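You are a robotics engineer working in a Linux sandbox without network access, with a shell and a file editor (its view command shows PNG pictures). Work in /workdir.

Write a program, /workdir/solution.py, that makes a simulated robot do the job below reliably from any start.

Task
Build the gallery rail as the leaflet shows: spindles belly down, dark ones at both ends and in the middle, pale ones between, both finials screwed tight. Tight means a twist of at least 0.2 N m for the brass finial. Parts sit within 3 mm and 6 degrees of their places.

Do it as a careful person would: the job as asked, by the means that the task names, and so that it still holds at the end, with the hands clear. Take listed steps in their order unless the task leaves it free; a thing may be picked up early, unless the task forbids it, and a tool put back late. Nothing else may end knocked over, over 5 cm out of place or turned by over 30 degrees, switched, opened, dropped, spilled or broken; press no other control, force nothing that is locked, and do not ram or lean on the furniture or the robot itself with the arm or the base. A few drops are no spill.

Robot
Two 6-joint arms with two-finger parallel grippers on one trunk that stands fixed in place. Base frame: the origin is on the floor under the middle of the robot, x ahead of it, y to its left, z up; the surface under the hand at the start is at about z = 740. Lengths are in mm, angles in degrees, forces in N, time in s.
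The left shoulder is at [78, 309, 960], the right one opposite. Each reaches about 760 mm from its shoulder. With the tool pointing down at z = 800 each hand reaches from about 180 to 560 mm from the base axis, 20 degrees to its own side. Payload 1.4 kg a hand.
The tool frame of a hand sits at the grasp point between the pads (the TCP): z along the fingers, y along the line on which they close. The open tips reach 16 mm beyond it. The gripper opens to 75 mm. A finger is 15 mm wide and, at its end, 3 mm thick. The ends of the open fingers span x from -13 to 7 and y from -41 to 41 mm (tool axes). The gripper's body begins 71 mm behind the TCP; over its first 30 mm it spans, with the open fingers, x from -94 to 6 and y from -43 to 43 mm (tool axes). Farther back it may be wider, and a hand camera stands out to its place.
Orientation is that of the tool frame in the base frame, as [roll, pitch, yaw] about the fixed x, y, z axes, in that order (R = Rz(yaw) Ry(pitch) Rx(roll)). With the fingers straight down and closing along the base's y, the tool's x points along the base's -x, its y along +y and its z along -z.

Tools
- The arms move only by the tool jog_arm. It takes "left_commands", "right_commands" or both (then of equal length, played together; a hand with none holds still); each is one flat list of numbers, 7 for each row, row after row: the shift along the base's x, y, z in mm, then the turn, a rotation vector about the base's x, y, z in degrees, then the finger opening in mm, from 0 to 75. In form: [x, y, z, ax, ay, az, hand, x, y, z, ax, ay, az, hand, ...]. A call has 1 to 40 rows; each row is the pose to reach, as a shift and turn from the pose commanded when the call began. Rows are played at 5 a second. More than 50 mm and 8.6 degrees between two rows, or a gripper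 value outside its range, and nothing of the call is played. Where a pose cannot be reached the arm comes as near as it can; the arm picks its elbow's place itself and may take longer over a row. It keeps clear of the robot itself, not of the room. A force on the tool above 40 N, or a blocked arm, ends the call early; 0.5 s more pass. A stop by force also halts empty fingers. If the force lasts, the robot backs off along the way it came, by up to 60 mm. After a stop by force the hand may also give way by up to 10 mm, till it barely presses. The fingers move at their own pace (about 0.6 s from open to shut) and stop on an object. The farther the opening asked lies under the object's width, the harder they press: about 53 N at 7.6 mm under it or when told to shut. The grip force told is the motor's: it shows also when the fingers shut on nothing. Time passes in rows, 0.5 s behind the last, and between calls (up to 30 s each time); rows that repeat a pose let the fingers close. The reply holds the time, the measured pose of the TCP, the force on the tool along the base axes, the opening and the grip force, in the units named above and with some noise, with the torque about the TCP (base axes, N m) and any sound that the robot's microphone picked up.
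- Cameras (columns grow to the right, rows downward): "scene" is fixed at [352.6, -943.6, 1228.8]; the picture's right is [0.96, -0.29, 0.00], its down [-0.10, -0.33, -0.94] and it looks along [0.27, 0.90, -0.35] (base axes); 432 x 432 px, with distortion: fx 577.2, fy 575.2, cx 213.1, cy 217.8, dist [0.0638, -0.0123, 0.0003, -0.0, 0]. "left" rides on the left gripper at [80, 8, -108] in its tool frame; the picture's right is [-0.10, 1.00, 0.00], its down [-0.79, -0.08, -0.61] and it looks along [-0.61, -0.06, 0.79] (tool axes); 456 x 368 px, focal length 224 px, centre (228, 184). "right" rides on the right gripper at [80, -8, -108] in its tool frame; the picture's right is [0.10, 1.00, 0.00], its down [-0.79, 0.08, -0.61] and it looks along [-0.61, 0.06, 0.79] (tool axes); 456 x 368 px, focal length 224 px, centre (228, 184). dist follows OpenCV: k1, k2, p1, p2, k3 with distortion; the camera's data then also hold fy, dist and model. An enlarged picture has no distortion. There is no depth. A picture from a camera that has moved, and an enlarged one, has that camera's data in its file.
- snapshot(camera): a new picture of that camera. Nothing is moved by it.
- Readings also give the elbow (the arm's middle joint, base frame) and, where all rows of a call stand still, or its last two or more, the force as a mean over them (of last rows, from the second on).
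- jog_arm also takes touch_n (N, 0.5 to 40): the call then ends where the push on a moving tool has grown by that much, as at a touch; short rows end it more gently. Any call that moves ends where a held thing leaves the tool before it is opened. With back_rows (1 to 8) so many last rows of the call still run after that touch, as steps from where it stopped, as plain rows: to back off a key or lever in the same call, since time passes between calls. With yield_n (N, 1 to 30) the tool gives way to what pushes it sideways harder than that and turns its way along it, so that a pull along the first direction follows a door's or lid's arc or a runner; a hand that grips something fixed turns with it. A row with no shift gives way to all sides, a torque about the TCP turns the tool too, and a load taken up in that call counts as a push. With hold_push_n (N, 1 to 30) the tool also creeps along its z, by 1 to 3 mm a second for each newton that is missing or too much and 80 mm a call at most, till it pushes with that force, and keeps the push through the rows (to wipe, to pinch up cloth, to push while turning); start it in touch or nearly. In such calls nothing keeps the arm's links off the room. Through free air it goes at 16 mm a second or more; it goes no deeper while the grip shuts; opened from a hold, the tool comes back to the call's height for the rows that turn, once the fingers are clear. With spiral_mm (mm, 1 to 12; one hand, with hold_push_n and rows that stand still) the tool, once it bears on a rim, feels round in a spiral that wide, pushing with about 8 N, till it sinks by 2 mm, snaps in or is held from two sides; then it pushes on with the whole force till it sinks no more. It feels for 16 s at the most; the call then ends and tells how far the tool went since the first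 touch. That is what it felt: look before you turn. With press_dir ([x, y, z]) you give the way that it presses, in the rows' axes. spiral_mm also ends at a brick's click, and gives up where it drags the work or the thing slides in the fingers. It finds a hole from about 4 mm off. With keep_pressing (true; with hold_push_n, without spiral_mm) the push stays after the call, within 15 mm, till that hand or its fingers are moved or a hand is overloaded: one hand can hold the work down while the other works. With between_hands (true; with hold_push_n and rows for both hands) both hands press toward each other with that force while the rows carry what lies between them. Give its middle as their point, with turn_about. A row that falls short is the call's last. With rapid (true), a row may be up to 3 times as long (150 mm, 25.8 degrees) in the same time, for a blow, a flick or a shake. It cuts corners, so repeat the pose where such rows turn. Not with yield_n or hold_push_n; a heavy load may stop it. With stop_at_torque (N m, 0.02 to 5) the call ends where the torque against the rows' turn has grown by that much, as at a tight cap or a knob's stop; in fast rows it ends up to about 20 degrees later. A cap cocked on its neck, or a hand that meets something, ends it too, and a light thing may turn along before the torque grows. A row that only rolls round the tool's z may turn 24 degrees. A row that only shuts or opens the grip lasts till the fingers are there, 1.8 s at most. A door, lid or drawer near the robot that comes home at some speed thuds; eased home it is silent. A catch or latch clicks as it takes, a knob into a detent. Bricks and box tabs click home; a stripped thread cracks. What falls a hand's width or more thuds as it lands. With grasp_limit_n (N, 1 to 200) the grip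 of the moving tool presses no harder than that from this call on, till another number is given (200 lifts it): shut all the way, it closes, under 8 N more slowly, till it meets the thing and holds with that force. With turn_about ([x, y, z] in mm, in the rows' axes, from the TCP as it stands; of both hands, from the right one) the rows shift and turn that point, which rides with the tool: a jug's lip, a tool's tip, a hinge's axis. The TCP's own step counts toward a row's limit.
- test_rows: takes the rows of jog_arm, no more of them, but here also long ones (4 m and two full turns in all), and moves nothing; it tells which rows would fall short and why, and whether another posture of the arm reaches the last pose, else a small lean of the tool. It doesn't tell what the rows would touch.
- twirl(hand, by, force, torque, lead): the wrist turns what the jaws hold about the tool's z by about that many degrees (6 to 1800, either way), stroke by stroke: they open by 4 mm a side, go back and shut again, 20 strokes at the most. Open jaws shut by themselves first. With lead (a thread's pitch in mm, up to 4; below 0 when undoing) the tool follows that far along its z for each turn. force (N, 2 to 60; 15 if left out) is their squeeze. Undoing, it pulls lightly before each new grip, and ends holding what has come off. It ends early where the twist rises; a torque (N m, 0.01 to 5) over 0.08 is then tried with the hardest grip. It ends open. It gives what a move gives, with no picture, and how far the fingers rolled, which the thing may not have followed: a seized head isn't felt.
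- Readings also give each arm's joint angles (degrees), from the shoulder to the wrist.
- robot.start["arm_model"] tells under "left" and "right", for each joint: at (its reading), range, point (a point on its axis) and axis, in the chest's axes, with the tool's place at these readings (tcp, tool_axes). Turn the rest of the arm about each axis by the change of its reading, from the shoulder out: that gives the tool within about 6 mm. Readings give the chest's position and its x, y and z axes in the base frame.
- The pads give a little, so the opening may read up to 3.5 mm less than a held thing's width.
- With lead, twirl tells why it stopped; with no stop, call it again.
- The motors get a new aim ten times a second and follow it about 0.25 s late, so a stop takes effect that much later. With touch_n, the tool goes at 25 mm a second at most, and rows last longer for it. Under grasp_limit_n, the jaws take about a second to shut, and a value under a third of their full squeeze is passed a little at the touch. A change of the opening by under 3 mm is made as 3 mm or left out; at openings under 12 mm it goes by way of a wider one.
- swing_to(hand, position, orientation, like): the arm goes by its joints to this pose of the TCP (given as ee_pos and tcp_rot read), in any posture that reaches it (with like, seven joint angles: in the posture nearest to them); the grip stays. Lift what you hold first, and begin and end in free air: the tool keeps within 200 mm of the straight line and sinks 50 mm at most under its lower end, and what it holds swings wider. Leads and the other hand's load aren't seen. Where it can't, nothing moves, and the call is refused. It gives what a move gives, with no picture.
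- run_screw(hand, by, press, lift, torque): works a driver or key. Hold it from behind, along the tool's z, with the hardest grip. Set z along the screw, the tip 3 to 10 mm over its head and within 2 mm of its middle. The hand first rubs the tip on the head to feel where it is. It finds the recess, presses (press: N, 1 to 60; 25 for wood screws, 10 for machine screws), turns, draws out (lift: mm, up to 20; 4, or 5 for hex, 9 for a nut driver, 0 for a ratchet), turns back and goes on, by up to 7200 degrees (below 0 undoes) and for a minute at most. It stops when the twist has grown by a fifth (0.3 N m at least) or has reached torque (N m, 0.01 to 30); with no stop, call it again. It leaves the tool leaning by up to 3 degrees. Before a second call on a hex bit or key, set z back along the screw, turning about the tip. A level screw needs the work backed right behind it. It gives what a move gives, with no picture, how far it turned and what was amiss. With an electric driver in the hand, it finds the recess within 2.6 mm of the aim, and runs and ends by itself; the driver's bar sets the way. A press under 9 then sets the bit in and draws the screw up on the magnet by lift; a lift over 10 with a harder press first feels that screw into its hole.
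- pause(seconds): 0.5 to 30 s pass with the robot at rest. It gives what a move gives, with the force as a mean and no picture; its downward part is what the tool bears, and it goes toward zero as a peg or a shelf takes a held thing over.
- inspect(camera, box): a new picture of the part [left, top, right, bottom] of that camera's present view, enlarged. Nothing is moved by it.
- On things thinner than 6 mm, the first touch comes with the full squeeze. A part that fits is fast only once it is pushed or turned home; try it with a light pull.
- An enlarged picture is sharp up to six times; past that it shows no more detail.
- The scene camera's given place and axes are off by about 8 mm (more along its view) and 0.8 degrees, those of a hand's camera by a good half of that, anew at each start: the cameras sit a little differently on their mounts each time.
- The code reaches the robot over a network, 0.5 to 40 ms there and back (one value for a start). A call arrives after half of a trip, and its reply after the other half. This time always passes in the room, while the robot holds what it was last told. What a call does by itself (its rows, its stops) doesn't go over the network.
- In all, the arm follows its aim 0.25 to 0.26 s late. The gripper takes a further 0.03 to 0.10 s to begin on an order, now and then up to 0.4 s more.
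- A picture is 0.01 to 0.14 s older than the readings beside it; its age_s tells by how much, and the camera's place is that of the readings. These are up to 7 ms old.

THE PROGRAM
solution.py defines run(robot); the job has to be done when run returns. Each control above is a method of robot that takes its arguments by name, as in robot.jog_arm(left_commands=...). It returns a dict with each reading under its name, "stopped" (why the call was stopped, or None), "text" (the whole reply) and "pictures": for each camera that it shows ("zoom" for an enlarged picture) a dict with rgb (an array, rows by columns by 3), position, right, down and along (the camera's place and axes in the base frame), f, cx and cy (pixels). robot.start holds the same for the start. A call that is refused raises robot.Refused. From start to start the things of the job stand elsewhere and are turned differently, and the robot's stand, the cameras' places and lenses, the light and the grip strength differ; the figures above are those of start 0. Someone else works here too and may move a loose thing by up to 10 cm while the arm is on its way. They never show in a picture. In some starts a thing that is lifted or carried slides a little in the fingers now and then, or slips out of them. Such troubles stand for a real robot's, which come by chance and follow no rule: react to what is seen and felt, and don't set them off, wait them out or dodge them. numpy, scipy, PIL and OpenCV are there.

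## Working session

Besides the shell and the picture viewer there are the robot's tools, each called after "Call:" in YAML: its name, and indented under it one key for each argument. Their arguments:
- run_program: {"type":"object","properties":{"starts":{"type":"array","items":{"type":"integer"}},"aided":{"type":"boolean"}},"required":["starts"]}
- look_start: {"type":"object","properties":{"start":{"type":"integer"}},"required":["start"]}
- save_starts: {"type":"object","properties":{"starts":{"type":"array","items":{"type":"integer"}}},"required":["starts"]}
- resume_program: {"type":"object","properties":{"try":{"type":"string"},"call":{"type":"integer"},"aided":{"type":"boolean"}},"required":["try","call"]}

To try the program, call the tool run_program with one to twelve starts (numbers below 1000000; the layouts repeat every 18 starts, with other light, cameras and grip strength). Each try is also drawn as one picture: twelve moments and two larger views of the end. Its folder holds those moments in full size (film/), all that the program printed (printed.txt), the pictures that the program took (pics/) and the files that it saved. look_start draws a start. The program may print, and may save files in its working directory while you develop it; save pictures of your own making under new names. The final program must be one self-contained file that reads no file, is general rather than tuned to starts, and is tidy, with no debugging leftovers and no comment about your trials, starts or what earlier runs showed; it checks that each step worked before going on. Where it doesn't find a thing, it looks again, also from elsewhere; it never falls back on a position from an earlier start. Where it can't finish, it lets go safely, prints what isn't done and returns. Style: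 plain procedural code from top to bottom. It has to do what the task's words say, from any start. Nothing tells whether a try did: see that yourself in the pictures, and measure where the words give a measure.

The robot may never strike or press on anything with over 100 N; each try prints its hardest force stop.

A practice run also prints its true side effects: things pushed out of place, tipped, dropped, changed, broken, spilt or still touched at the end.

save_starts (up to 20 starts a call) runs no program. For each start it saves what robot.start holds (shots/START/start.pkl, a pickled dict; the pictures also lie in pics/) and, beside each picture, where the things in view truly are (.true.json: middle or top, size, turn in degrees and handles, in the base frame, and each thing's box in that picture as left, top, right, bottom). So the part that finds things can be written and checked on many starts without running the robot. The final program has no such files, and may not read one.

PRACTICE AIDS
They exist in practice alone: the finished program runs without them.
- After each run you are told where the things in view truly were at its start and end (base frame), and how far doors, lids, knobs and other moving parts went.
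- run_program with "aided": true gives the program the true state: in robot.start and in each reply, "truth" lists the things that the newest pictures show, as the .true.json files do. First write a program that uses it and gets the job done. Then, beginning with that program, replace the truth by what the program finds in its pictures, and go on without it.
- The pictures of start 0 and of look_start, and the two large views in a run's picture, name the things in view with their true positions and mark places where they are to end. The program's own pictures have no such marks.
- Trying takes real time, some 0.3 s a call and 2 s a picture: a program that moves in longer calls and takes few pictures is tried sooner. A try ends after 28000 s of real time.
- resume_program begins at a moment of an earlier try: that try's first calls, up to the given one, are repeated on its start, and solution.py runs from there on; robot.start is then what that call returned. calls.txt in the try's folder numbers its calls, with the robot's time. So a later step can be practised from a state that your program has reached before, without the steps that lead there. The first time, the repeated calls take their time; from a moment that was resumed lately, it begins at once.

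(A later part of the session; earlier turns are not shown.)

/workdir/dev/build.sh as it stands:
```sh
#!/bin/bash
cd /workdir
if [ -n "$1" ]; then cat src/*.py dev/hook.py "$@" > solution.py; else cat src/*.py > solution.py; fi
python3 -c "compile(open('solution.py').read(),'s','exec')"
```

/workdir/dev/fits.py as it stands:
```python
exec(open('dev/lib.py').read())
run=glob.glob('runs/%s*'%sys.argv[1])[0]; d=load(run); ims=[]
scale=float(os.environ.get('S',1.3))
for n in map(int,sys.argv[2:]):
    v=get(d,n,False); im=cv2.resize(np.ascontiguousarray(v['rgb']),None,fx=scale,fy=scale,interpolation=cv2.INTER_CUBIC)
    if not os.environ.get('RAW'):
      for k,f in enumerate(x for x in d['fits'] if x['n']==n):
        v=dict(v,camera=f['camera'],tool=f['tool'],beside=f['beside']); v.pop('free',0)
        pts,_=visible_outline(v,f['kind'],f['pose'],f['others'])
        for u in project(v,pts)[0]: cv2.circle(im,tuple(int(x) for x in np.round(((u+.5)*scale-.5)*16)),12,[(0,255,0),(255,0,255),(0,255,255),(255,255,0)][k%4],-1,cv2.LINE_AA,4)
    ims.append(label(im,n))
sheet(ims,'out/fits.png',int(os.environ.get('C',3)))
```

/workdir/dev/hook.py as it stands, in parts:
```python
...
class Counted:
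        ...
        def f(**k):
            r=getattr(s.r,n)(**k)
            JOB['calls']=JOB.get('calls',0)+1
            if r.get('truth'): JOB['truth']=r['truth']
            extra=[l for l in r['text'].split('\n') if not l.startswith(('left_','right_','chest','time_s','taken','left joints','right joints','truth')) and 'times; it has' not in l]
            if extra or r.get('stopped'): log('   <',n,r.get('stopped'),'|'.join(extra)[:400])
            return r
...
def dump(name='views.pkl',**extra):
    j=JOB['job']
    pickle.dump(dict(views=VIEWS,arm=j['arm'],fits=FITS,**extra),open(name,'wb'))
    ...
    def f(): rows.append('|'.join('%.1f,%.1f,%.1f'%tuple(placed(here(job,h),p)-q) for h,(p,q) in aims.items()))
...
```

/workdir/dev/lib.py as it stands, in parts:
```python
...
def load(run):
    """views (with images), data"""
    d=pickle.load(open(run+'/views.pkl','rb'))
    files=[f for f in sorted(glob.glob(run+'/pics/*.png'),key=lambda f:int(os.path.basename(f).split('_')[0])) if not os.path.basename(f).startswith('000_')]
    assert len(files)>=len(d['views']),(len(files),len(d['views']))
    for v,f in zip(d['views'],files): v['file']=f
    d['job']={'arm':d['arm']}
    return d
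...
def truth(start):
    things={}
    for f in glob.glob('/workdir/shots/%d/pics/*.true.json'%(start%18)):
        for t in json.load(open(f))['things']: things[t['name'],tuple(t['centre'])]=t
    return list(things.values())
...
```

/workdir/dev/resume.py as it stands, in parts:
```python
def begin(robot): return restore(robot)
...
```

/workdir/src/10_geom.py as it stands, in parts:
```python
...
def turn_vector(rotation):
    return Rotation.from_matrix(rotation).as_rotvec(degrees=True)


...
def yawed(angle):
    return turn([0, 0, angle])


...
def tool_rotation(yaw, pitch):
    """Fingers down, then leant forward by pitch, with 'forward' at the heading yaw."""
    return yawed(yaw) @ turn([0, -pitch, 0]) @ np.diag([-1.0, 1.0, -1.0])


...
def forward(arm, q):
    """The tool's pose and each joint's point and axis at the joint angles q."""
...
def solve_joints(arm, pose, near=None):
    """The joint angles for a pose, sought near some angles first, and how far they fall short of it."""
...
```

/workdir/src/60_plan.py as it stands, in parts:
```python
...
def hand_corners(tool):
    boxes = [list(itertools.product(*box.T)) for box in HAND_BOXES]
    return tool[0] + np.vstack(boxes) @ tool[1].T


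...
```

```bash
cd /workdir; grep -E "take|TROUBLE|<|fingers|thing finial|resting" runs/038_start52/out.txt | cut -c1-230 | head -70
```

```text
[ 1156 c1074 v0] > take ('right', 'finial', 'brass', '[ 581.2 -287.1  759.6] yaw 21 pitch 25', '->', '[ 269.6 -505.9  759.6] yaw -39 pitch 25', np.float64(9.3))
[ 1171 c1077 v1]     fit fit_resting finial v0 share 0.35 n 48 moved [-1.1  -1.68  0.  ] turn [-0.   -0.   -6.17]
[ 1171 c1077 v1]     resting look_again finial brass fit 0.53
[ 1173 c1079 v2]     fit fit_resting finial v1 share 0.31 n 47 moved [1.22 0.59 0.  ] turn [ 0.   -0.    0.57]
[ 1173 c1079 v2]     resting look_again finial brass fit 0.46
[ 1179 c1086 v2]     fingers {'right': 0} [(array([ 580.8, -285.9,  760.5]), array([-0.3, -0.8, -1. ]), 25.2, 54.0)]
[ 1189 c1094 v2]    < jog_arm None right hand out of reach, approached as far as the arm can: row 7 (row 7: the arm would meet the robot's body; short by 4.0 mm and 0.0 degrees)
[ 1191 c1095 v2]    < jog_arm None right hand out of reach, approached as far as the arm can: row 1 (row 1: the arm would meet the robot's body; short by 10.0 mm and 0.0 degrees)
[ 1192 c1096 v2]    < jog_arm None right hand out of reach, approached as far as the arm can: row 1 (row 1: the arm would meet the robot's body; short by 10.0 mm and 0.0 degrees)
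[ 1192 c1097 v2]    < jog_arm None right hand out of reach, approached as far as the arm can: row 1 (row 1: the arm would meet the robot's body; short by 7.0 mm and 0.0 degrees)
[ 1193 c1098 v2]    < jog_arm None right hand out of reach, approached as far as the arm can: row 1 (row 1: the arm would meet the robot's body; short by 7.0 mm and 0.0 degrees)
[ 1194 c1099 v2]    < jog_arm None right hand out of reach, approached as far as the arm can: row 1 (row 1: the arm would meet the robot's body; short by 8.0 mm and 0.0 degrees)
[ 1195 c1100 v2]    < jog_arm None right hand out of reach, approached as far as the arm can: row 1 (row 1: the arm would meet the robot's body; short by 7.0 mm and 0.0 degrees)
[ 1195 c1101 v2]    < jog_arm None right hand out of reach, approached as far as the arm can: row 1 (row 1: the arm would meet the robot's body; short by 7.0 mm and 0.0 degrees)
[ 1196 c1102 v2]    < jog_arm None right hand out of reach, approached as far as the arm can: row 1 (row 1: the arm would meet the robot's body; short by 7.0 mm and 0.0 degrees)
[ 1197 c1103 v2]    < jog_arm None right hand out of reach, approached as far as the arm can: row 1 (row 1: the arm would meet the robot's body; short by 7.0 mm and 0.0 degrees)
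[ 1198 c1104 v2]    < jog_arm None right hand out of reach, approached as far as the arm can: row 1 (row 1: the arm would meet the robot's body; short by 7.0 mm and 0.0 degrees)
[ 1198 c1105 v2]    < jog_arm None right hand out of reach, approached as far as the arm can: row 1 (row 1: the arm would meet the robot's body; short by 7.0 mm and 0.0 degrees)
[ 1199 c1106 v2]    < jog_arm None right hand out of reach, approached as far as the arm can: row 1 (row 1: the arm would meet the robot's body; short by 7.0 mm and 0.0 degrees)
[ 1200 c1107 v2]    < jog_arm None right hand out of reach, approached as far as the arm can: row 1 (row 1: the arm would meet the robot's body; short by 7.0 mm and 0.0 degrees)
[ 1200 c1108 v2]    < jog_arm None right hand out of reach, approached as far as the arm can: row 1 (row 1: the arm would meet the robot's body; short by 8.0 mm and 0.0 degrees)
[ 1201 c1109 v2]    < jog_arm None right hand out of reach, approached as far as the arm can: row 1 (row 1: the arm would meet the robot's body; short by 7.0 mm and 0.0 degrees)
[ 1202 c1110 v2]    < jog_arm None right hand out of reach, approached as far as the arm can: row 1 (row 1: the arm would meet the robot's body; short by 7.0 mm and 0.0 degrees)
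[ 1202 c1111 v2]    < jog_arm None right hand out of reach, approached as far as the arm can: row 1 (row 1: the arm would meet the robot's body; short by 7.0 mm and 0.0 degrees)
[ 1203 c1112 v2]    < jog_arm None right hand out of reach, approached as far as the arm can: row 1 (row 1: the arm would meet the robot's body; short by 7.0 mm and 0.0 degrees)
[ 1204 c1113 v2]    < jog_arm None right hand out of reach, approached as far as the arm can: row 1 (row 1: the arm would meet the robot's body; short by 8.0 mm and 0.0 degrees)
[ 1204 c1114 v2]    < jog_arm None right hand out of reach, approached as far as the arm can: row 1 (row 1: the arm would meet the robot's body; short by 7.0 mm and 0.0 degrees)
[ 1205 c1115 v2]    < jog_arm None right hand out of reach, approached as far as the arm can: row 1 (row 1: the arm would meet the robot's body; short by 7.0 mm and 0.0 degrees)
[ 1206 c1116 v2]    < jog_arm None right hand out of reach, approached as far as the arm can: row 1 (row 1: the arm would meet the robot's body; short by 7.0 mm and 0.0 degrees)
[ 1207 c1117 v2]    < jog_arm None right hand out of reach, approached as far as the arm can: row 1 (row 1: the arm would meet the robot's body; short by 7.0 mm and 0.0 degrees)
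[ 1207 c1118 v2]    < jog_arm None right hand out of reach, approached as far as the arm can: row 1 (row 1: the arm would meet the robot's body; short by 7.0 mm and 0.0 degrees)
[ 1208 c1119 v2]    < jog_arm None right hand out of reach, approached as far as the arm can: row 1 (row 1: the arm would meet the robot's body; short by 7.0 mm and 0.0 degrees)
[ 1209 c1120 v2]    < jog_arm None right hand out of reach, approached as far as the arm can: row 1 (row 1: the arm would meet the robot's body; short by 7.0 mm and 0.0 degrees)
[ 1210 c1121 v2]    < jog_arm None right hand out of reach, approached as far as the arm can: row 1 (row 1: the arm would meet the robot's body; short by 7.0 mm and 0.0 degrees)
[ 1210 c1122 v2]    < jog_arm None right hand out of reach, approached as far as the arm can: row 1 (row 1: the arm would meet the robot's body; short by 7.0 mm and 0.0 degrees)
[ 1211 c1123 v2]    < jog_arm None right hand out of reach, approached as far as the arm can: row 1 (row 1: the arm would meet the robot's body; short by 7.0 mm and 0.0 degrees)
[ 1212 c1124 v2]    < jog_arm None right hand out of reach, approached as far as the arm can: row 1 (row 1: the arm would meet the robot's body; short by 7.0 mm and 0.0 degrees)
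[ 1212 c1125 v2]    < jog_arm None right hand out of reach, approached as far as the arm can: row 1 (row 1: the arm would meet the robot's body; short by 7.0 mm and 0.0 degrees)
[ 1213 c1126 v2]    < jog_arm None right hand out of reach, approached as far as the arm can: row 1 (row 1: the arm would meet the robot's body; short by 8.0 mm and 0.0 degrees)
[ 1214 c1127 v2]    < jog_arm None right hand out of reach, approached as far as the arm can: row 1 (row 1: the arm would meet the robot's body; short by 8.0 mm and 0.0 degrees)
[ 1214 c1128 v2]    < jog_arm None right hand out of reach, approached as far as the arm can: row 1 (row 1: the arm would meet the robot's body; short by 7.0 mm and 0.0 degrees)
[ 1215 c1129 v2]    < jog_arm None right hand out of reach, approached as far as the arm can: row 1 (row 1: the arm would meet the robot's body; short by 7.0 mm and 0.0 degrees)
[ 1216 c1130 v2]    < jog_arm None right hand out of reach, approached as far as the arm can: row 1 (row 1: the arm would meet the robot's body; short by 7.0 mm and 0.0 degrees)
[ 1217 c1131 v2]    < jog_arm None right hand out of reach, approached as far as the arm can: row 1 (row 1: the arm would meet the robot's body; short by 8.0 mm and 0.0 degrees)
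[ 1217 c1132 v2]    < jog_arm None right hand out of reach, approached as far as the arm can: row 1 (row 1: the arm would meet the robot's body; short by 7.0 mm and 0.0 degrees)
[ 1218 c1133 v2]    < jog_arm None right hand out of reach, approached as far as the arm can: row 1 (row 1: the arm would meet the robot's body; short by 7.0 mm and 0.0 degrees)
[ 1219 c1134 v2]    < jog_arm None right hand out of reach, approached as far as the arm can: row 1 (row 1: the arm would meet the robot's body; short by 7.0 mm and 0.0 degrees)
[ 1220 c1135 v2]    < jog_arm None right hand out of reach, approached as far as the arm can: row 1 (row 1: the arm would meet the robot's body; short by 7.0 mm and 0.0 degrees)
[ 1220 c1136 v2]    < jog_arm None right hand out of reach, approached as far as the arm can: row 1 (row 1: the arm would meet the robot's body; short by 7.0 mm and 0.0 degrees)
[ 1221 c1137 v2]    < jog_arm None right hand out of reach, approached as far as the arm can: row 1 (row 1: the arm would meet the robot's body; short by 7.0 mm and 0.0 degrees)
[ 1222 c1138 v2]    < jog_arm None right hand out of reach, approached as far as the arm can: row 1 (row 1: the arm would meet the robot's body; short by 7.0 mm and 0.0 degrees)
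[ 1222 c1139 v2]    < jog_arm None right hand out of reach, approached as far as the arm can: row 1 (row 1: the arm would meet the robot's body; short by 7.0 mm and 0.0 degrees)
[ 1223 c1140 v2]    < jog_arm None right hand out of reach, approached as far as the arm can: row 1 (row 1: the arm would meet the robot's body; short by 8.0 mm and 0.0 degrees)
[ 1224 c1141 v2]    < jog_arm None right hand out of reach, approached as far as the arm can: row 1 (row 1: the arm would meet the robot's body; short by 8.0 mm and 0.0 degrees)
[ 1224 c1142 v2]    < jog_arm None right hand out of reach, approached as far as the arm can: row 1 (row 1: the arm would meet the robot's body; short by 7.0 mm and 0.0 degrees)
[ 1225 c1143 v2]    < jog_arm None right hand out of reach, approached as far as the arm can: row 1 (row 1: the arm would meet the robot's body; short by 8.0 mm and 0.0 degrees)
[ 1226 c1144 v2]    < jog_arm None right hand out of reach, approached as far as the arm can: row 1 (row 1: the arm would meet the robot's body; short by 7.0 mm and 0.0 degrees)
[ 1226 c1145 v2]    < jog_arm None right hand out of reach, approached as far as the arm can: row 1 (row 1: the arm would meet the robot's body; short by 7.0 mm and 0.0 degrees)
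[ 1227 c1146 v2]    < jog_arm None right hand out of reach, approached as far as the arm can: row 1 (row 1: the arm would meet the robot's body; short by 8.0 mm and 0.0 degrees)
[ 1228 c1147 v2]    < jog_arm None right hand out of reach, approached as far as the arm can: row 1 (row 1: the arm would meet the robot's body; short by 7.0 mm and 0.0 degrees)
[ 1229 c1148 v2]    < jog_arm None right hand out of reach, approached as far as the arm can: row 1 (row 1: the arm would meet the robot's body; short by 7.0 mm and 0.0 degrees)
[ 1229 c1149 v2]    < jog_arm None right hand out of reach, approached as far as the arm can: row 1 (row 1: the arm would meet the robot's body; short by 7.0 mm and 0.0 degrees)
[ 1230 c1150 v2]    < jog_arm None right hand out of reach, approached as far as the arm can: row 1 (row 1: the arm would meet the robot's body; short by 7.0 mm and 0.0 degrees)
[ 1231 c1151 v2]    < jog_arm None right hand out of reach, approached as far as the arm can: row 1 (row 1: the arm would meet the robot's body; short by 7.0 mm and 0.0 degrees)
[ 1232 c1152 v2]    < jog_arm None right hand out of reach, approached as far as the arm can: row 1 (row 1: the arm would meet the robot's body; short by 7.0 mm and 0.0 degrees)
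[ 1232 c1153 v2]    < jog_arm None right hand out of reach, approached as far as the arm can: row 1 (row 1: the arm would meet the robot's body; short by 7.0 mm and 0.0 degrees)
[ 1233 c1154 v2]    < jog_arm None right hand out of reach, approached as far as the arm can: row 1 (row 1: the arm would meet the robot's body; short by 7.0 mm and 0.0 degrees)
[ 1234 c1155 v2]    < jog_arm None right hand out of reach, approached as far as the arm can: row 1 (row 1: the arm would meet the robot's body; short by 7.0 mm and 0.0 degrees)
[ 1234 c1156 v2]    < jog_arm None right hand out of reach, approached as far as the arm can: row 1 (row 1: the arm would meet the robot's body; short by 7.0 mm and 0.0 degrees)
[ 1235 c1157 v2]    < jog_arm None right hand out of reach, approached as far as the arm can: row 2 (row 2: the arm would meet the robot's body; short by 4.0 mm and 0.0 degrees)
```

```bash
cd /workdir && grep -E "take|TROUBLE|fingers|thing finial|resting|creep" runs/038_start52/out.txt | cut -c1-200 | sed -n 4,50p; grep -h "robot's body" runs/0[23]*/out.txt | wc -l;  grep -c "robot's body" runs/03*/out.txt | grep -v ":0"; python3 - <<'EOF'
exec(open('dev/lib.py').read())
d=load('runs/038_start52'); print([(f['n'],f['caller'],round(f['share'],2)) for f in d['fits']][:24])
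EOF
```

```text
[ 1173 c1079 v2]     fit fit_resting finial v1 share 0.31 n 47 moved [1.22 0.59 0.  ] turn [ 0.   -0.    0.57]
[ 1173 c1079 v2]     resting look_again finial brass fit 0.46
[ 1178 c1085 v2]     creep 2 True 7 -0.1,-0.2,15.4 -0.5,0.0,7.0 0.0,-0.2,6.5 0.5,0.5,4.4 -0.3,0.6,3.1 -0.3,0.6,2.4 -0.4,0.6,1.0 lag 4.8
[ 1179 c1086 v2]     fingers {'right': 0} [(array([ 580.8, -285.9,  760.5]), array([-0.3, -0.8, -1. ]), 25.2, 54.0)]
[ 1235 c1156 v2]     creep 1.5 False 61 -1.6,2.2,35.0 -1.6,2.2,35.0 -1.6,2.3,35.0 -1.6,2.3,35.0 -1.6,2.3,35.0 -1.6,2.3,35.0 -1.6,2.3,35.0 -1.6,2.3,34.9 -1.6,2.3,34.9 -1.6,2.3,34.9 -1.7,2.3,34.9 -1.7,2
[ 1238 c1159 v2]     fingers {'right': 40.9} [(array([ 267.4, -502.8,  793.7]), array([-0. , -0. , -0.2]), 41.1, 0.1)]
[ 1240 c1160 v2] TROUBLE a finial may have turned in the jaws @ set_aside < bring < fit_part < build < run < run
[ 1242 c1162 v2]     fingers {'left': 14.0, 'right': 55.1} [(array([269.5, 440.6, 999.4]), array([-0.1, -0. ,  0.2]), 14.1, 0.1), (array([ 269.9, -505.4,  883.2]), array([ 0.1,  0.1, -0.1]), 54.9, 0.1
[ 1293 c1206 v30]     resting find_in_seats finial brass fit 0.00
[ 1293 c1206 v30]   thing finial brass (array([429.5, 162. , 844. ]), 'up', 90)  done
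[ 1293 c1206 v30]   thing finial brass (array([ 271.2, -523.3,  752.5]), 'LYING 141', 141)  
[ 1293 c1206 v30] > take ('right', 'finial', 'brass', '[ 253.4 -508.8  758.7] yaw -39 pitch 40', '->', '[ 431.6 -274.2  873. ] yaw -90 pitch -50', np.float64(13.3))
[ 1310 c1211 v31]     fit fit_resting finial v30 share 0.40 n 62 moved [-2.32 -0.6   0.  ] turn [ 0.    0.   -4.67]
[ 1310 c1211 v31]     resting look_again finial brass fit 0.53
[ 1312 c1215 v32]     fit fit_resting finial v31 share 0.41 n 64 moved [0.49 0.65 0.  ] turn [0.   0.   1.21]
[ 1312 c1215 v32]     resting look_again finial brass fit 0.53
[ 1355 c1275 v32]     creep 2 False 61 3.7,-2.3,78.9 3.7,-2.3,78.9 3.6,-2.4,78.9 3.6,-2.4,78.9 3.6,-2.4,78.9 3.6,-2.4,78.8 3.5,-2.3,78.8 3.5,-2.4,78.8 3.4,-2.3,78.8 3.4,-2.3,78.8 3.4,-2.3,78.8 3.4,-2.
[ 1356 c1276 v32]     fingers {'right': 0} [(array([ 255.5, -509.7,  837. ]), array([0., 0., 0.]), 0.0, 41.8)]
[ 1358 c1277 v32]     fingers {'right': 40.0} [(array([ 255.5, -509.7,  837. ]), array([-0.1,  0. ,  0.1]), 39.9, 0.1)]
[ 1358 c1277 v32] TROUBLE the right hand missed a finial @ take < bring < fit_part < build < run
[ 1360 c1279 v32]     fingers {'left': 14.0, 'right': 53.9} [(array([ 269.5,  439.2, 1000.3]), array([-0. ,  0.1, -0. ]), 14.1, 0.0), (array([ 255.5, -509.7,  837.1]), array([0., 0., 0.]), 54.0, 0.2)]
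[ 1411 c1323 v60]     resting find_in_seats finial brass fit 0.00
[ 1411 c1323 v60]   thing finial brass (array([429.7, 166. , 844. ]), 'up', 90)  done
[ 1411 c1323 v60]   thing finial brass (array([ 270.7, -523.5,  752.5]), 'LYING 140', 140)  
[ 1411 c1323 v60] > take ('right', 'finial', 'brass', '[ 253.  -508.8  758.7] yaw -40 pitch 40', '->', '[ 431.1 -270.2  873. ] yaw -90 pitch -50', np.float64(13.4))
[ 1427 c1326 v61]     fit fit_resting finial v60 share 0.42 n 65 moved [ 3.2  -3.14  0.  ] turn [ 0.   0.  -0.6]
[ 1427 c1326 v61]     resting look_again finial brass fit 0.51
[ 1429 c1330 v62]     fit fit_resting finial v61 share 0.40 n 61 moved [1.4  1.31 0.  ] turn [-0.   -0.    4.72]
[ 1429 c1330 v62]     resting look_again finial brass fit 0.49
[ 1472 c1390 v62]     creep 2 False 61 -2.3,2.7,77.9 -2.3,2.7,77.8 -2.4,2.7,77.8 -2.4,2.7,77.8 -2.4,2.7,77.8 -2.4,2.7,77.7 -2.4,2.8,77.7 -2.4,2.8,77.7 -2.5,2.8,77.7 -2.5,2.8,77.7 -2.5,2.8,77.6 -2.5,2.
[ 1473 c1391 v62]     fingers {'right': 0} [(array([ 253.4, -508.6,  835.9]), array([-0., -0.,  0.]), 0.0, 41.9)]
[ 1474 c1392 v62]     fingers {'right': 40.0} [(array([ 253.4, -508.6,  835.9]), array([-0.1, -0.1,  0.1]), 39.9, 0.0)]
[ 1474 c1392 v62] TROUBLE the right hand missed a finial @ take < bring < fit_part < build < run
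[ 1476 c1394 v62]     fingers {'left': 14.0, 'right': 53.9} [(array([268.9, 437.3, 999.8]), array([-0.2, -0.1,  0.1]), 14.1, 0.0), (array([ 253.3, -508.7,  836. ]), array([-0. , -0.1, -0. ]), 54.0, 0.
[ 1528 c1438 v90]     resting find_in_seats finial brass fit 0.00
[ 1528 c1438 v90]   thing finial brass (array([430. , 165.8, 844. ]), 'up', 90)  done
[ 1528 c1438 v90]   thing finial brass (array([ 271.3, -523.4,  752.5]), 'LYING 141', 141)  
[ 1528 c1438 v90] > take ('right', 'finial', 'brass', '[ 253.4 -508.9  758.7] yaw -39 pitch 40', '->', '[ 431.2 -270.4  873. ] yaw -90 pitch -50', np.float64(13.4))
[ 1543 c1441 v91]     fit fit_resting finial v90 share 0.26 n 41 moved [ 3.48 -0.98  0.  ] turn [0.   0.   2.53]
[ 1543 c1441 v91]     resting look_again finial brass fit 0.42
[ 1543 c1441 v91] TROUBLE a finial isn't where it was @ look_again < take < bring < fit_part < build
[ 1545 c1443 v91]     fingers {'left': 14.0, 'right': 53.9} [(array([ 269.8,  440.6, 1000.1]), array([ 0.2, -0.1, -0.1]), 14.1, 0.1), (array([ 254.1, -508.9,  837.3]), array([ 0.2, -0.1,  0.6]), 54.0,
[ 1597 c1487 v119]     resting find_in_seats finial brass fit 0.00
[ 1597 c1487 v119]   thing finial brass (array([429.9, 160. , 844. ]), 'up', 90)  done
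[ 1597 c1487 v119]   thing finial brass (array([ 271.3, -523.8,  752.5]), 'LYING 141', 141)  
[ 1597 c1487 v119] > take ('right', 'finial', 'brass', '[ 253.6 -509.2  758.7] yaw -39 pitch 40', '->', '[ 431.8 -276.2  873. ] yaw -90 pitch -50', np.float64(13.3))
[ 1612 c1490 v120]     fit fit_resting finial v119 share 0.38 n 60 moved [ 3.63 -1.68  0.  ] turn [ 0.   -0.    2.53]
525
runs/034_start4/out.txt:3
runs/036_start41/out.txt:1
runs/036_start52/out.txt:6
runs/038_start52/out.txt:515
[(0, 'fit_resting', np.float64(0.35)), (1, 'fit_resting', np.float64(0.31)), (30, 'fit_resting', np.float64(0.4)), (31, 'fit_resting', np.float64(0.41)), (60, 'fit_resting', np.float64(0.42)), (61, 'fit_resting', np.float64(0.4)), (90, 'fit_resting', np.float64(0.26)), (119, 'fit_resting', np.float64(0.38)), (120, 'fit_resting', np.float64(0.31)), (149, 'fit_resting', np.float64(0.34)), (150, 'fit_resting', np.float64(0.45)), (179, 'fit_resting', np.float64(0.28)), (208, 'fit_resting', np.float64(0.27)), (237, 'fit_resting', np.float64(0.44)), (238, 'fit_resting', np.float64(0.38)), (267, 'fit_resting', np.float64(0.42)), (268, 'fit_resting', np.float64(0.43)), (297, 'fit_resting', np.float64(0.42)), (298, 'fit_resting', np.float64(0.42)), (327, 'fit_resting', np.float64(0.42)), (328, 'fit_resting', np.float64(0.4))]
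```

```bash
cd /workdir && S=1 python3 dev/fits.py 038_start52 0 1 30 31 61 120
```

```text
(no output)
```

View /workdir/out/fits.png

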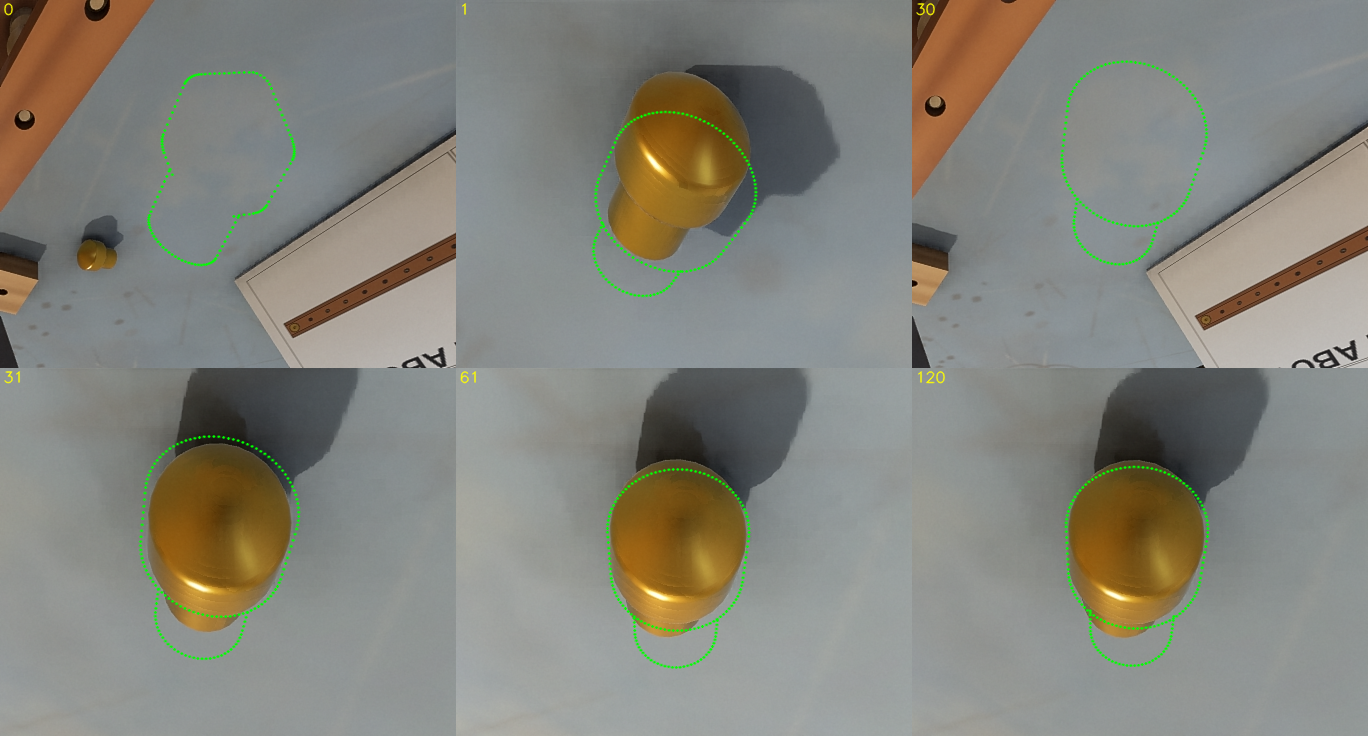

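```bash
cd /workdir && ls runs/038_start52/pics | head -6; sed -i "s/for v,f in zip(d\['views'\],files): v\['file'\]=f/for v,f in zip(d['views'],files[len(files)-len(d['views']):]): v['file']=f/" dev/lib.py && S=1 python3 dev/fits.py 038_start52 0 1 30 31 61 120
```

```text
1133_zoom.json
1133_zoom.png
1136_zoom.json
1136_zoom.png
1138_zoom.json
1138_zoom.png
```

View /workdir/out/fits.png

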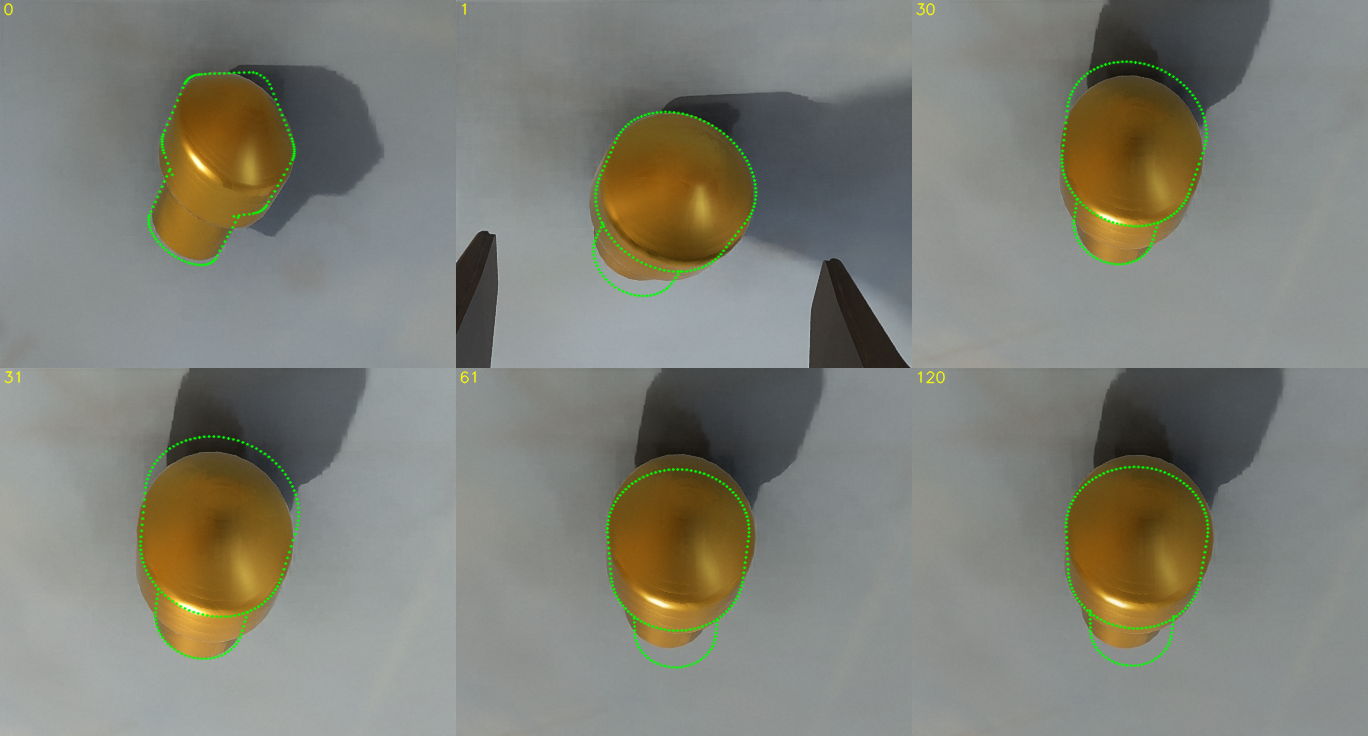

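```bash
cd /workdir && grep -h '"tilt"' -r shots/*/pics/*scene.true.json -m0; python3 - <<'EOF'
exec(open('dev/lib.py').read())
print(sorted(round(t['tilt']) for s in range(18) for t in truth(s) if 'finial' in t['name'] and t['tilt']>20))
EOF
cat > dev/body.py <<'EOF'
def run(robot):
    job=begin(robot); out=[]; hand='left'; arm=job['arm'][hand]; p0,R0=job['command'][hand]; base=arm['points'][0]
    for z,bearing,dy,pitch in itertools.product((760,870,980),(-70,-35,0,35),(-80,-40,0,40,80),(-40,0,25,50,75)):
        if pitch>55 and z<800: continue
        R=tool_rotation(bearing+dy,pitch); poses=[(np.r_[base[:2],z]+r*yawed(bearing)[:,0],R) for r in range(420,119,-20)]
        rows=[float(x) for p,R in poses for x in (*(p-p0),*turn_vector(R@R0.T),40)]
        try: t=robot.test_rows(left_commands=rows)['text']
        except robot.Refused as e: t='REFUSED '+str(e)
        out.append(((z,bearing,dy,pitch),poses,t))
    pickle.dump((arm,out),open('body.pkl','wb'))
    for o in out[::40]: print(o[0],o[2][:300])
EOF
dev/build.sh dev/body.py
```

```text
[92, 92, 92, 92, 92, 92, 92, 92, 92, 92, 92, 92, 92, 92, 92, 92]
```

Call:
run_program:
  starts: [0]

```text
start 0: the program ran to its end; ended at 6 s after 280 calls; force stops 0; side effects: none; picture: runs/039_start0/film.png
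truly, at the start (base frame, mm): bottom rail middle [662.0, -15.0, 798.0], turned -96.0 degrees; top rail middle [555.0, 2.0, 747.0], turned -94.0 degrees; end post middle [400.0, 56.0, 775.0], turned 37.0 degrees; end post middle [445.0, -205.0, 775.0], turned 162.0 degrees; dark spindle middle [478.0, 302.0, 797.0], turned -88.0 degrees; pale spindle middle [522.0, 304.0, 797.0], turned -88.0 degrees; pale spindle middle [521.0, -308.0, 797.0], turned -89.0 degrees; dark spindle middle [477.0, -309.0, 797.0], turned -89.0 degrees; dark spindle middle [566.0, 306.0, 797.0], turned -88.0 degrees; pale spindle middle [433.0, -310.0, 797.0], turned -89.0 degrees; pale spindle middle [609.0, 307.0, 797.0], turned -88.0 degrees; dark spindle middle [565.0, -307.0, 797.0], turned -89.0 degrees; brass finial middle [551.0, 377.0, 753.0], turned 33.0 degrees; brass finial middle [696.0, -361.0, 757.0], turned -68.0 degrees; spindle block middle [544.0, 305.0, 751.0], turned -88.0 degrees; spindle block middle [499.0, -308.0, 751.0], turned -89.0 degrees
truly, at the end (base frame, mm): bottom rail middle [662.0, -15.0, 798.0], turned -96.0 degrees; top rail middle [555.0, 2.0, 747.0], turned -94.0 degrees; end post middle [400.0, 56.0, 775.0], turned 37.0 degrees; end post middle [445.0, -205.0, 775.0], turned 162.0 degrees; dark spindle middle [478.0, 302.0, 797.0], turned -88.0 degrees; pale spindle middle [522.0, 304.0, 797.0], turned -88.0 degrees; pale spindle middle [521.0, -308.0, 797.0], turned -89.0 degrees; dark spindle middle [477.0, -309.0, 797.0], turned -89.0 degrees; dark spindle middle [566.0, 306.0, 797.0], turned -88.0 degrees; pale spindle middle [433.0, -310.0, 797.0], turned -89.0 degrees; pale spindle middle [609.0, 307.0, 797.0], turned -88.0 degrees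; dark spindle middle [565.0, -307.0, 797.0], turned -89.0 degrees; brass finial middle [551.0, 377.0, 753.0], turned 33.0 degrees; brass finial middle [696.0, -361.0, 757.0], turned -68.0 degrees; spindle block middle [544.0, 305.0, 751.0], turned -88.0 degrees; spindle block middle [499.0, -308.0, 751.0], turned -89.0 degrees
(760, -70, -80, -40) left hand would fall short: row 1, 2, 3, 4, 5, 6, 7, 8, 9, 10, 11, 12, 13, 14, 15, 16 (row 1: the arm would meet the robot's body; short by 229.0 mm and 59.0 degrees; no clear posture reaches the last pose from here)
(760, 0, -80, -40) left hand would fall short: row 15, 16 (row 15: the arm would meet the robot's body; short by 21.0 mm and 0.0 degrees; no clear posture reaches the last pose from here; it does with the tool turned by [30.0, 5.0, 0.0] degrees about the base axes)
(870, -70, -80, -40) left hand would fall short: row 1, 2, 3, 4, 5, 6, 7, 8, 9, 10, 11, 12, 13, 14, 15, 16 (row 1: the arm would meet the robot's body; short by 44.0 mm and 12.0 degrees; no clear posture reaches the last pose from here)
(870, -35, 40, -40) left hand would fall short: row 1, 2, 3, 4, 5, 6, 7, 15, 16 (row 1: joint 4 at its end (1 is at the shoulder); short by 205.0 mm and 20.0 degrees; no clear posture reaches the last pose from here)
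(870, 35, -40, -40) left hand would fall short: row 1, 2, 3, 4, 5, 6, 7, 15, 16 (row 1: joint 4 at its end (1 is at the shoulder); short by 124.0 mm and 24.0 degrees; no clear posture reaches the last pose from here)
(980, -70, 80, -40) left hand would fall short: row 1, 2, 3, 4, 5, 6, 7, 14, 15, 16 (row 1: joint 4 at its end (1 is at the shoulder); short by 386.0 mm and 30.0 degrees; no clear posture reaches the last pose from here; it does with the tool turned by [3.0, -15.0, 0.0] degrees about the base axes)
(980, 0, 0, -40) left hand would fall short: row 1, 2, 3, 4, 5, 6, 7, 8, 9, 10, 11, 12, 13, 14, 15, 16 (row 1: joint 4 at its end (1 is at the shoulder); short by 196.0 mm and 33.0 degrees; no clear posture reaches the last pose from here; it does with the tool turned by [0.0, -30.0, 0.0] degrees about the base axes
```

```bash
cd /workdir && cat > dev/r6.py <<'EOF'
exec(open('dev/lib.py').read())
import re
arm,out=pickle.load(open('runs/039_start0/body.pkl','rb'))
print(arm['points'].round(0))
rows=[]
for key,poses,t in out:
    m=re.search(r'row ([\d, ]+) \(',t); bad=set(map(int,m.group(1).split(','))) if m else set()
    if 'REFUSED' in t: continue
    info=[]
    for i,p in enumerate(poses):
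        q,miss=solve_joints(arm,p); lo,hi=arm['range'].T
        room=min((q-lo).min(),(hi-q).min()) if miss<.3 else -1
        info.append((room>1,i+1 in bad,q))
    # first failing row after an ok row where the joints have room
    for i in range(1,16):
        if info[i][0] and info[i][1] and not info[i-1][1]:
            p=poses[i]; _,pts,_=forward(arm,info[i][2]); b=arm['points'][0]
            c=hand_corners(p); r=lambda x:np.linalg.norm((x-b)[...,:2],axis=-1)
            print(key,'r',420-20*i,'q',info[i][2].round(0),'j4 r%.0f z%.0f'%(r(pts[3]),pts[3][2]),'j5 r%.0f z%.0f'%(r(pts[4]),pts[4][2]),'hand r%.0f z%.0f'%(r(c).min(),c[r(c).argmin(),2]),t.split('(row')[1].split(';')[0][:30])
            break
EOF
python3 dev/r6.py | awk 'NR<=11 || NR%2==0' | head -100
```

```text
[[  60.  300.  919.]
 [  78.  309.  960.]
 [ 101.  320. 1223.]
 [ 327.  430. 1249.]
 [ 363.  448. 1175.]
 [ 328.  431. 1139.]]
(760, -70, 40, -40) r 320 q [58. 70. 66. 81. 72. 22.] j4 r481 z919 j5 r469 z836 hand r291 z895  1: joint 4 at its end (1 is a
(760, -70, 40, 0) r 400 q [66. 49. 86. 45. 90. 36.] j4 r435 z1000 j5 r474 z926 hand r311 z910  2: the arm would meet the rob
(760, -70, 80, -40) r 260 q [ 44.  47. 114.  45.  59.  47.] j4 r349 z926 j5 r352 z842 hand r209 z813  9: the arm would meet the rob
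(760, -70, 80, 0) r 340 q [ 63.  35. 114.  32.  90.  73.] j4 r350 z1000 j5 r390 z926 hand r278 z865  5: the arm would meet the rob
(760, -35, -80, -40) r 220 q [ 65.  44. 123.  41. 120. -43.] j4 r316 z924 j5 r316 z841 hand r171 z813  11: the arm would meet the ro
(760, -35, -80, 0) r 240 q [ 45.  20. 140.  21.  90. -70.] j4 r251 z1000 j5 r291 z926 hand r178 z865  10: the arm would meet the ro
(760, -35, -80, 50) r 200 q [   7.   25.  145.   31.   43. -117.] j4 r233 z970 j5 r244 z887 hand r136 z900  12: the arm would meet the ro
(760, -35, -40, 0) r 200 q [ 42.  17. 144.  19.  90. -33.] j4 r235 z1000 j5 r275 z926 hand r117 z910  12: the arm would meet the ro
(760, -35, 0, -40) r 140 q [ 35.  47. 120.  53.  90.  -0.] j4 r328 z916 j5 r311 z834 hand r125 z895  1: joint 4 at its end (1 is a
(760, -35, 0, 25) r 260 q [ 35.  13. 153. -10.  90.  -0.] j4 r198 z996 j5 r265 z946 hand r109 z854  9: the arm would meet the rob
(760, -35, 40, 25) r 300 q [ 39.  20. 139.   2. 107.  41.] j4 r254 z999 j5 r315 z942 hand r185 z854  7: the arm would meet the rob
(760, -35, 80, -40) r 140 q [ -5.  39. 139.  35.  66.  33.] j4 r255 z921 j5 r248 z838 hand r96 z813  15: the arm would meet the ro
(760, -35, 80, 25) r 260 q [ 42.  20. 139.  20. 115.  86.] j4 r254 z1003 j5 r296 z930 hand r194 z852  9: the arm would meet the rob
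(760, 0, -80, -40) r 140 q [ 40.  39. 139.  35. 114. -33.] j4 r255 z921 j5 r248 z838 hand r96 z813  15: the arm would meet the ro
(760, 0, -80, 25) r 160 q [-11.   3. 161.  16.  65. -91.] j4 r158 z1003 j5 r197 z929 hand r96 z813  14: the arm would meet the ro
(760, 0, -40, 0) r 140 q [  9.   8. 157.  15.  90. -31.] j4 r176 z1000 j5 r215 z926 hand r66 z910  15: the arm would meet the ro
(760, 0, 0, 0) r 140 q [  0.   9. 156.  15.  90.  -0.] j4 r184 z1000 j5 r223 z926 hand r47 z910  15: the arm would meet the ro
(760, 0, 40, -40) r 120 q [-22.  43. 130.  46.  78.  14.] j4 r291 z917 j5 r276 z835 hand r91 z895  1: joint 4 at its end (1 is a
(760, 0, 40, 25) r 220 q [  6.   8. 158.  -4. 108.  43.] j4 r175 z1000 j5 r235 z942 hand r115 z951  11: the arm would meet the ro
(760, 0, 80, 0) r 160 q [-14.   7. 158.  15.  90.  66.] j4 r173 z1000 j5 r213 z926 hand r98 z865  14: the arm would meet the ro
(760, 35, -80, -40) r 140 q [  5.  39. 139.  35. 114. -33.] j4 r255 z921 j5 r248 z838 hand r96 z813  15: the arm would meet the ro
(760, 35, -80, 25) r 200 q [-44.  10. 153.  16.  65. -89.] j4 r196 z1003 j5 r237 z930 hand r135 z813  12: the arm would meet the ro
(760, 35, -40, 0) r 140 q [-26.   8. 157.  15.  90. -31.] j4 r176 z1000 j5 r215 z926 hand r66 z910  15: the arm would meet the ro
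(760, 35, -40, 50) r 220 q [-59.  15. 171. -33.  47. -53.] j4 r123 z966 j5 r193 z919 hand r91 z892  11: the arm would meet the ro
(760, 35, 0, 0) r 160 q [-35.  12. 151.  17.  90.  -0.] j4 r204 z1000 j5 r243 z926 hand r65 z910  14: the arm would meet the ro
(760, 35, 40, -40) r 160 q [-54.  47. 120.  52.  76.  17.] j4 r328 z917 j5 r314 z835 hand r131 z895  1: joint 4 at its end (1 is a
(760, 35, 40, 25) r 200 q [-29.   4. 162.  -4. 108.  44.] j4 r155 z1000 j5 r215 z941 hand r96 z951  12: the arm would meet the ro
(760, 35, 80, 0) r 200 q [-47.  14. 149.  17.  90.  68.] j4 r212 z1000 j5 r252 z926 hand r138 z865  12: the arm would meet the ro
(760, 35, 80, 50) r 200 q [ -7.  25. 145.  31. 137. 117.] j4 r233 z970 j5 r244 z887 hand r136 z900  12: the arm would meet the ro
(870, -70, -80, 25) r 380 q [ 65.  26.  98.  54.  65. -84.] j4 r373 z1113 j5 r415 z1041 hand r313 z962  3: the arm would meet the rob
(870, -70, -40, 75) r 340 q [ 47.  11. 157. -47.  31. -27.] j4 r182 z993 j5 r265 z990 hand r176 z918  5: the arm would meet the rob
(870, -70, 0, 50) r 400 q [ 70.   7. 137. -14.  90.  -0.] j4 r244 z1058 j5 r326 z1041 hand r222 z890  2: the arm would meet the rob
(870, -70, 40, 25) r 360 q [ 73.  14. 115.  32. 107.  41.] j4 r313 z1109 j5 r375 z1052 hand r240 z964  4: the arm would meet the rob
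(870, -70, 80, -40) r 340 q [49. 42. 90. 71. 56. 52.] j4 r419 z1037 j5 r426 z954 hand r288 z923  5: the arm would meet the rob
(870, -70, 80, 25) r 320 q [ 75.  14. 114.  50. 115.  85.] j4 r313 z1113 j5 r356 z1041 hand r253 z962  6: the arm would meet the rob
(870, -35, -80, -40) r 240 q [ 63.  27. 117.  64. 121. -45.] j4 r332 z1035 j5 r334 z951 hand r190 z923  10: the arm would meet the ro
(870, -35, -80, 25) r 160 q [ 24. -21. 147.  55.  65. -91.] j4 r158 z1113 j5 r197 z1039 hand r96 z923  14: the arm would meet the ro
(870, -35, -40, 0) r 160 q [ 43. -11. 141.  51.  90. -32.] j4 r196 z1110 j5 r235 z1036 hand r82 z1020  14: the arm would meet the ro
(870, -35, -40, 50) r 160 q [ -2. -41. 163.  44.  42. -70.] j4 r87 z1082 j5 r144 z1021 hand r55 z931  14: the arm would meet the ro
(870, -35, 0, 0) r 160 q [ 35.  -9. 139.  50.  90.  -0.] j4 r204 z1110 j5 r243 z1036 hand r65 z1020  14: the arm would meet the ro
(870, -35, 0, 50) r 200 q [ 35. -58. 171.  17.  90.  -0.] j4 r44 z1058 j5 r126 z1041 hand r32 z890  12: the arm would meet the ro
(870, -35, 40, 0) r 120 q [ 25. -22. 148.  54.  90.  30.] j4 r156 z1110 j5 r196 z1036 hand r54 z1020  16: the arm would meet the ro
(870, -35, 40, 50) r 200 q [ 62. -32. 161.  27. 135.  57.] j4 r108 z1078 j5 r175 z1027 hand r80 z1002  12: the arm would meet the ro
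(870, -35, 80, -40) r 160 q [ -2.  16. 133.  62.  64.  36.] j4 r269 z1032 j5 r264 z949 hand r114 z923  14: the arm would meet the ro
(870, -35, 80, 25) r 160 q [ 46. -21. 147.  55. 115.  91.] j4 r158 z1113 j5 r197 z1039 hand r96 z923  14: the arm would meet the ro
(870, 0, -80, 0) r 140 q [ 16. -22. 148.  54.  90. -64.] j4 r154 z1110 j5 r193 z1036 hand r78 z975  15: the arm would meet the ro
(870, 0, -40, -40) r 120 q [ 22.  21. 128.  69. 102. -14.] j4 r291 z1027 j5 r276 z945 hand r91 z1005  1: joint 4 at its end (1 is a
(870, 0, -40, 25) r 120 q [-11. -47. 157.  53.  71. -49.] j4 r78 z1110 j5 r137 z1050 hand r28 z1061  16: the arm would meet the ro
(870, 0, -40, 75) r 220 q [-42. -16. 170.  -0.  17. -62.] j4 r109 z1022 j5 r178 z973 hand r93 z1016  11: the arm would meet the ro
(870, 0, 0, 25) r 200 q [  0. -26. 151.  30.  90.  -0.] j4 r138 z1106 j5 r205 z1056 hand r52 z964  12: the arm would meet the ro
(870, 0, 40, -40) r 120 q [-22.  21. 128.  69.  78.  14.] j4 r291 z1027 j5 r276 z945 hand r91 z1005  1: joint 4 at its end (1 is a
(870, 0, 40, 25) r 120 q [ 11. -47. 158.  53. 109.  49.] j4 r78 z1110 j5 r137 z1050 hand r28 z1061  16: the arm would meet the ro
(870, 0, 40, 75) r 220 q [ 42. -16. 170.  -0. 163.  62.] j4 r109 z1022 j5 r178 z973 hand r93 z1016  11: the arm would meet the ro
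(870, 0, 80, 0) r 140 q [-16. -22. 148.  54.  90.  64.] j4 r154 z1110 j5 r193 z1036 hand r78 z975  15: the arm would meet the ro
(870, 35, -80, -40) r 160 q [  2.  16. 133.  62. 116. -36.] j4 r269 z1032 j5 r264 z948 hand r114 z923  14: the arm would meet the ro
(870, 35, -80, 25) r 140 q [-48. -27. 150.  58.  65. -93.] j4 r140 z1113 j5 r178 z1038 hand r76 z923  15: the arm would meet the ro
(870, 35, -40, 0) r 120 q [-25. -22. 148.  54.  90. -30.] j4 r156 z1110 j5 r196 z1036 hand r54 z1020  16: the arm would meet the ro
(870, 35, -40, 50) r 160 q [-72. -41. 163.  44.  42. -70.] j4 r87 z1082 j5 r144 z1021 hand r55 z931  14: the arm would meet the ro
(870, 35, 0, -40) r 160 q [-35.  31. 113.  76.  90.  -0.] j4 r348 z1026 j5 r331 z944 hand r145 z1005  1: joint 4 at its end (1 is a
(870, 35, 0, 25) r 200 q [-35. -26. 151.  30.  90.  -0.] j4 r138 z1106 j5 r205 z1056 hand r52 z964  12: the arm would meet the ro
(870, 35, 40, -40) r 160 q [-54.  27. 119.  73.  76.  17.] j4 r328 z1027 j5 r314 z945 hand r131 z1005  1: joint 4 at its end (1 is a
(870, 35, 40, 25) r 160 q [-27. -34. 154.  43. 108.  45.] j4 r116 z1110 j5 r176 z1051 hand r58 z1061  14: the arm would meet the ro
(870, 35, 40, 75) r 180 q [ 21.  -8. 163.  45. 164. 111.] j4 r142 z1025 j5 r153 z942 hand r64 z889  13: the arm would meet the ro
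(870, 35, 80, 0) r 160 q [-49. -17. 145.  52.  90.  66.] j4 r173 z1110 j5 r213 z1036 hand r98 z975  14: the arm would meet the ro
(980, -70, 0, 50) r 220 q [ 70. -51. 145.  36.  90.  -0.] j4 r64 z1168 j5 r146 z1151 hand r47 z1000  11: the arm would meet the ro
(980, 0, 0, 50) r 220 q [  0. -51. 145.  36.  90.  -0.] j4 r64 z1168 j5 r146 z1151 hand r47 z1000  11: the arm would meet the ro
```

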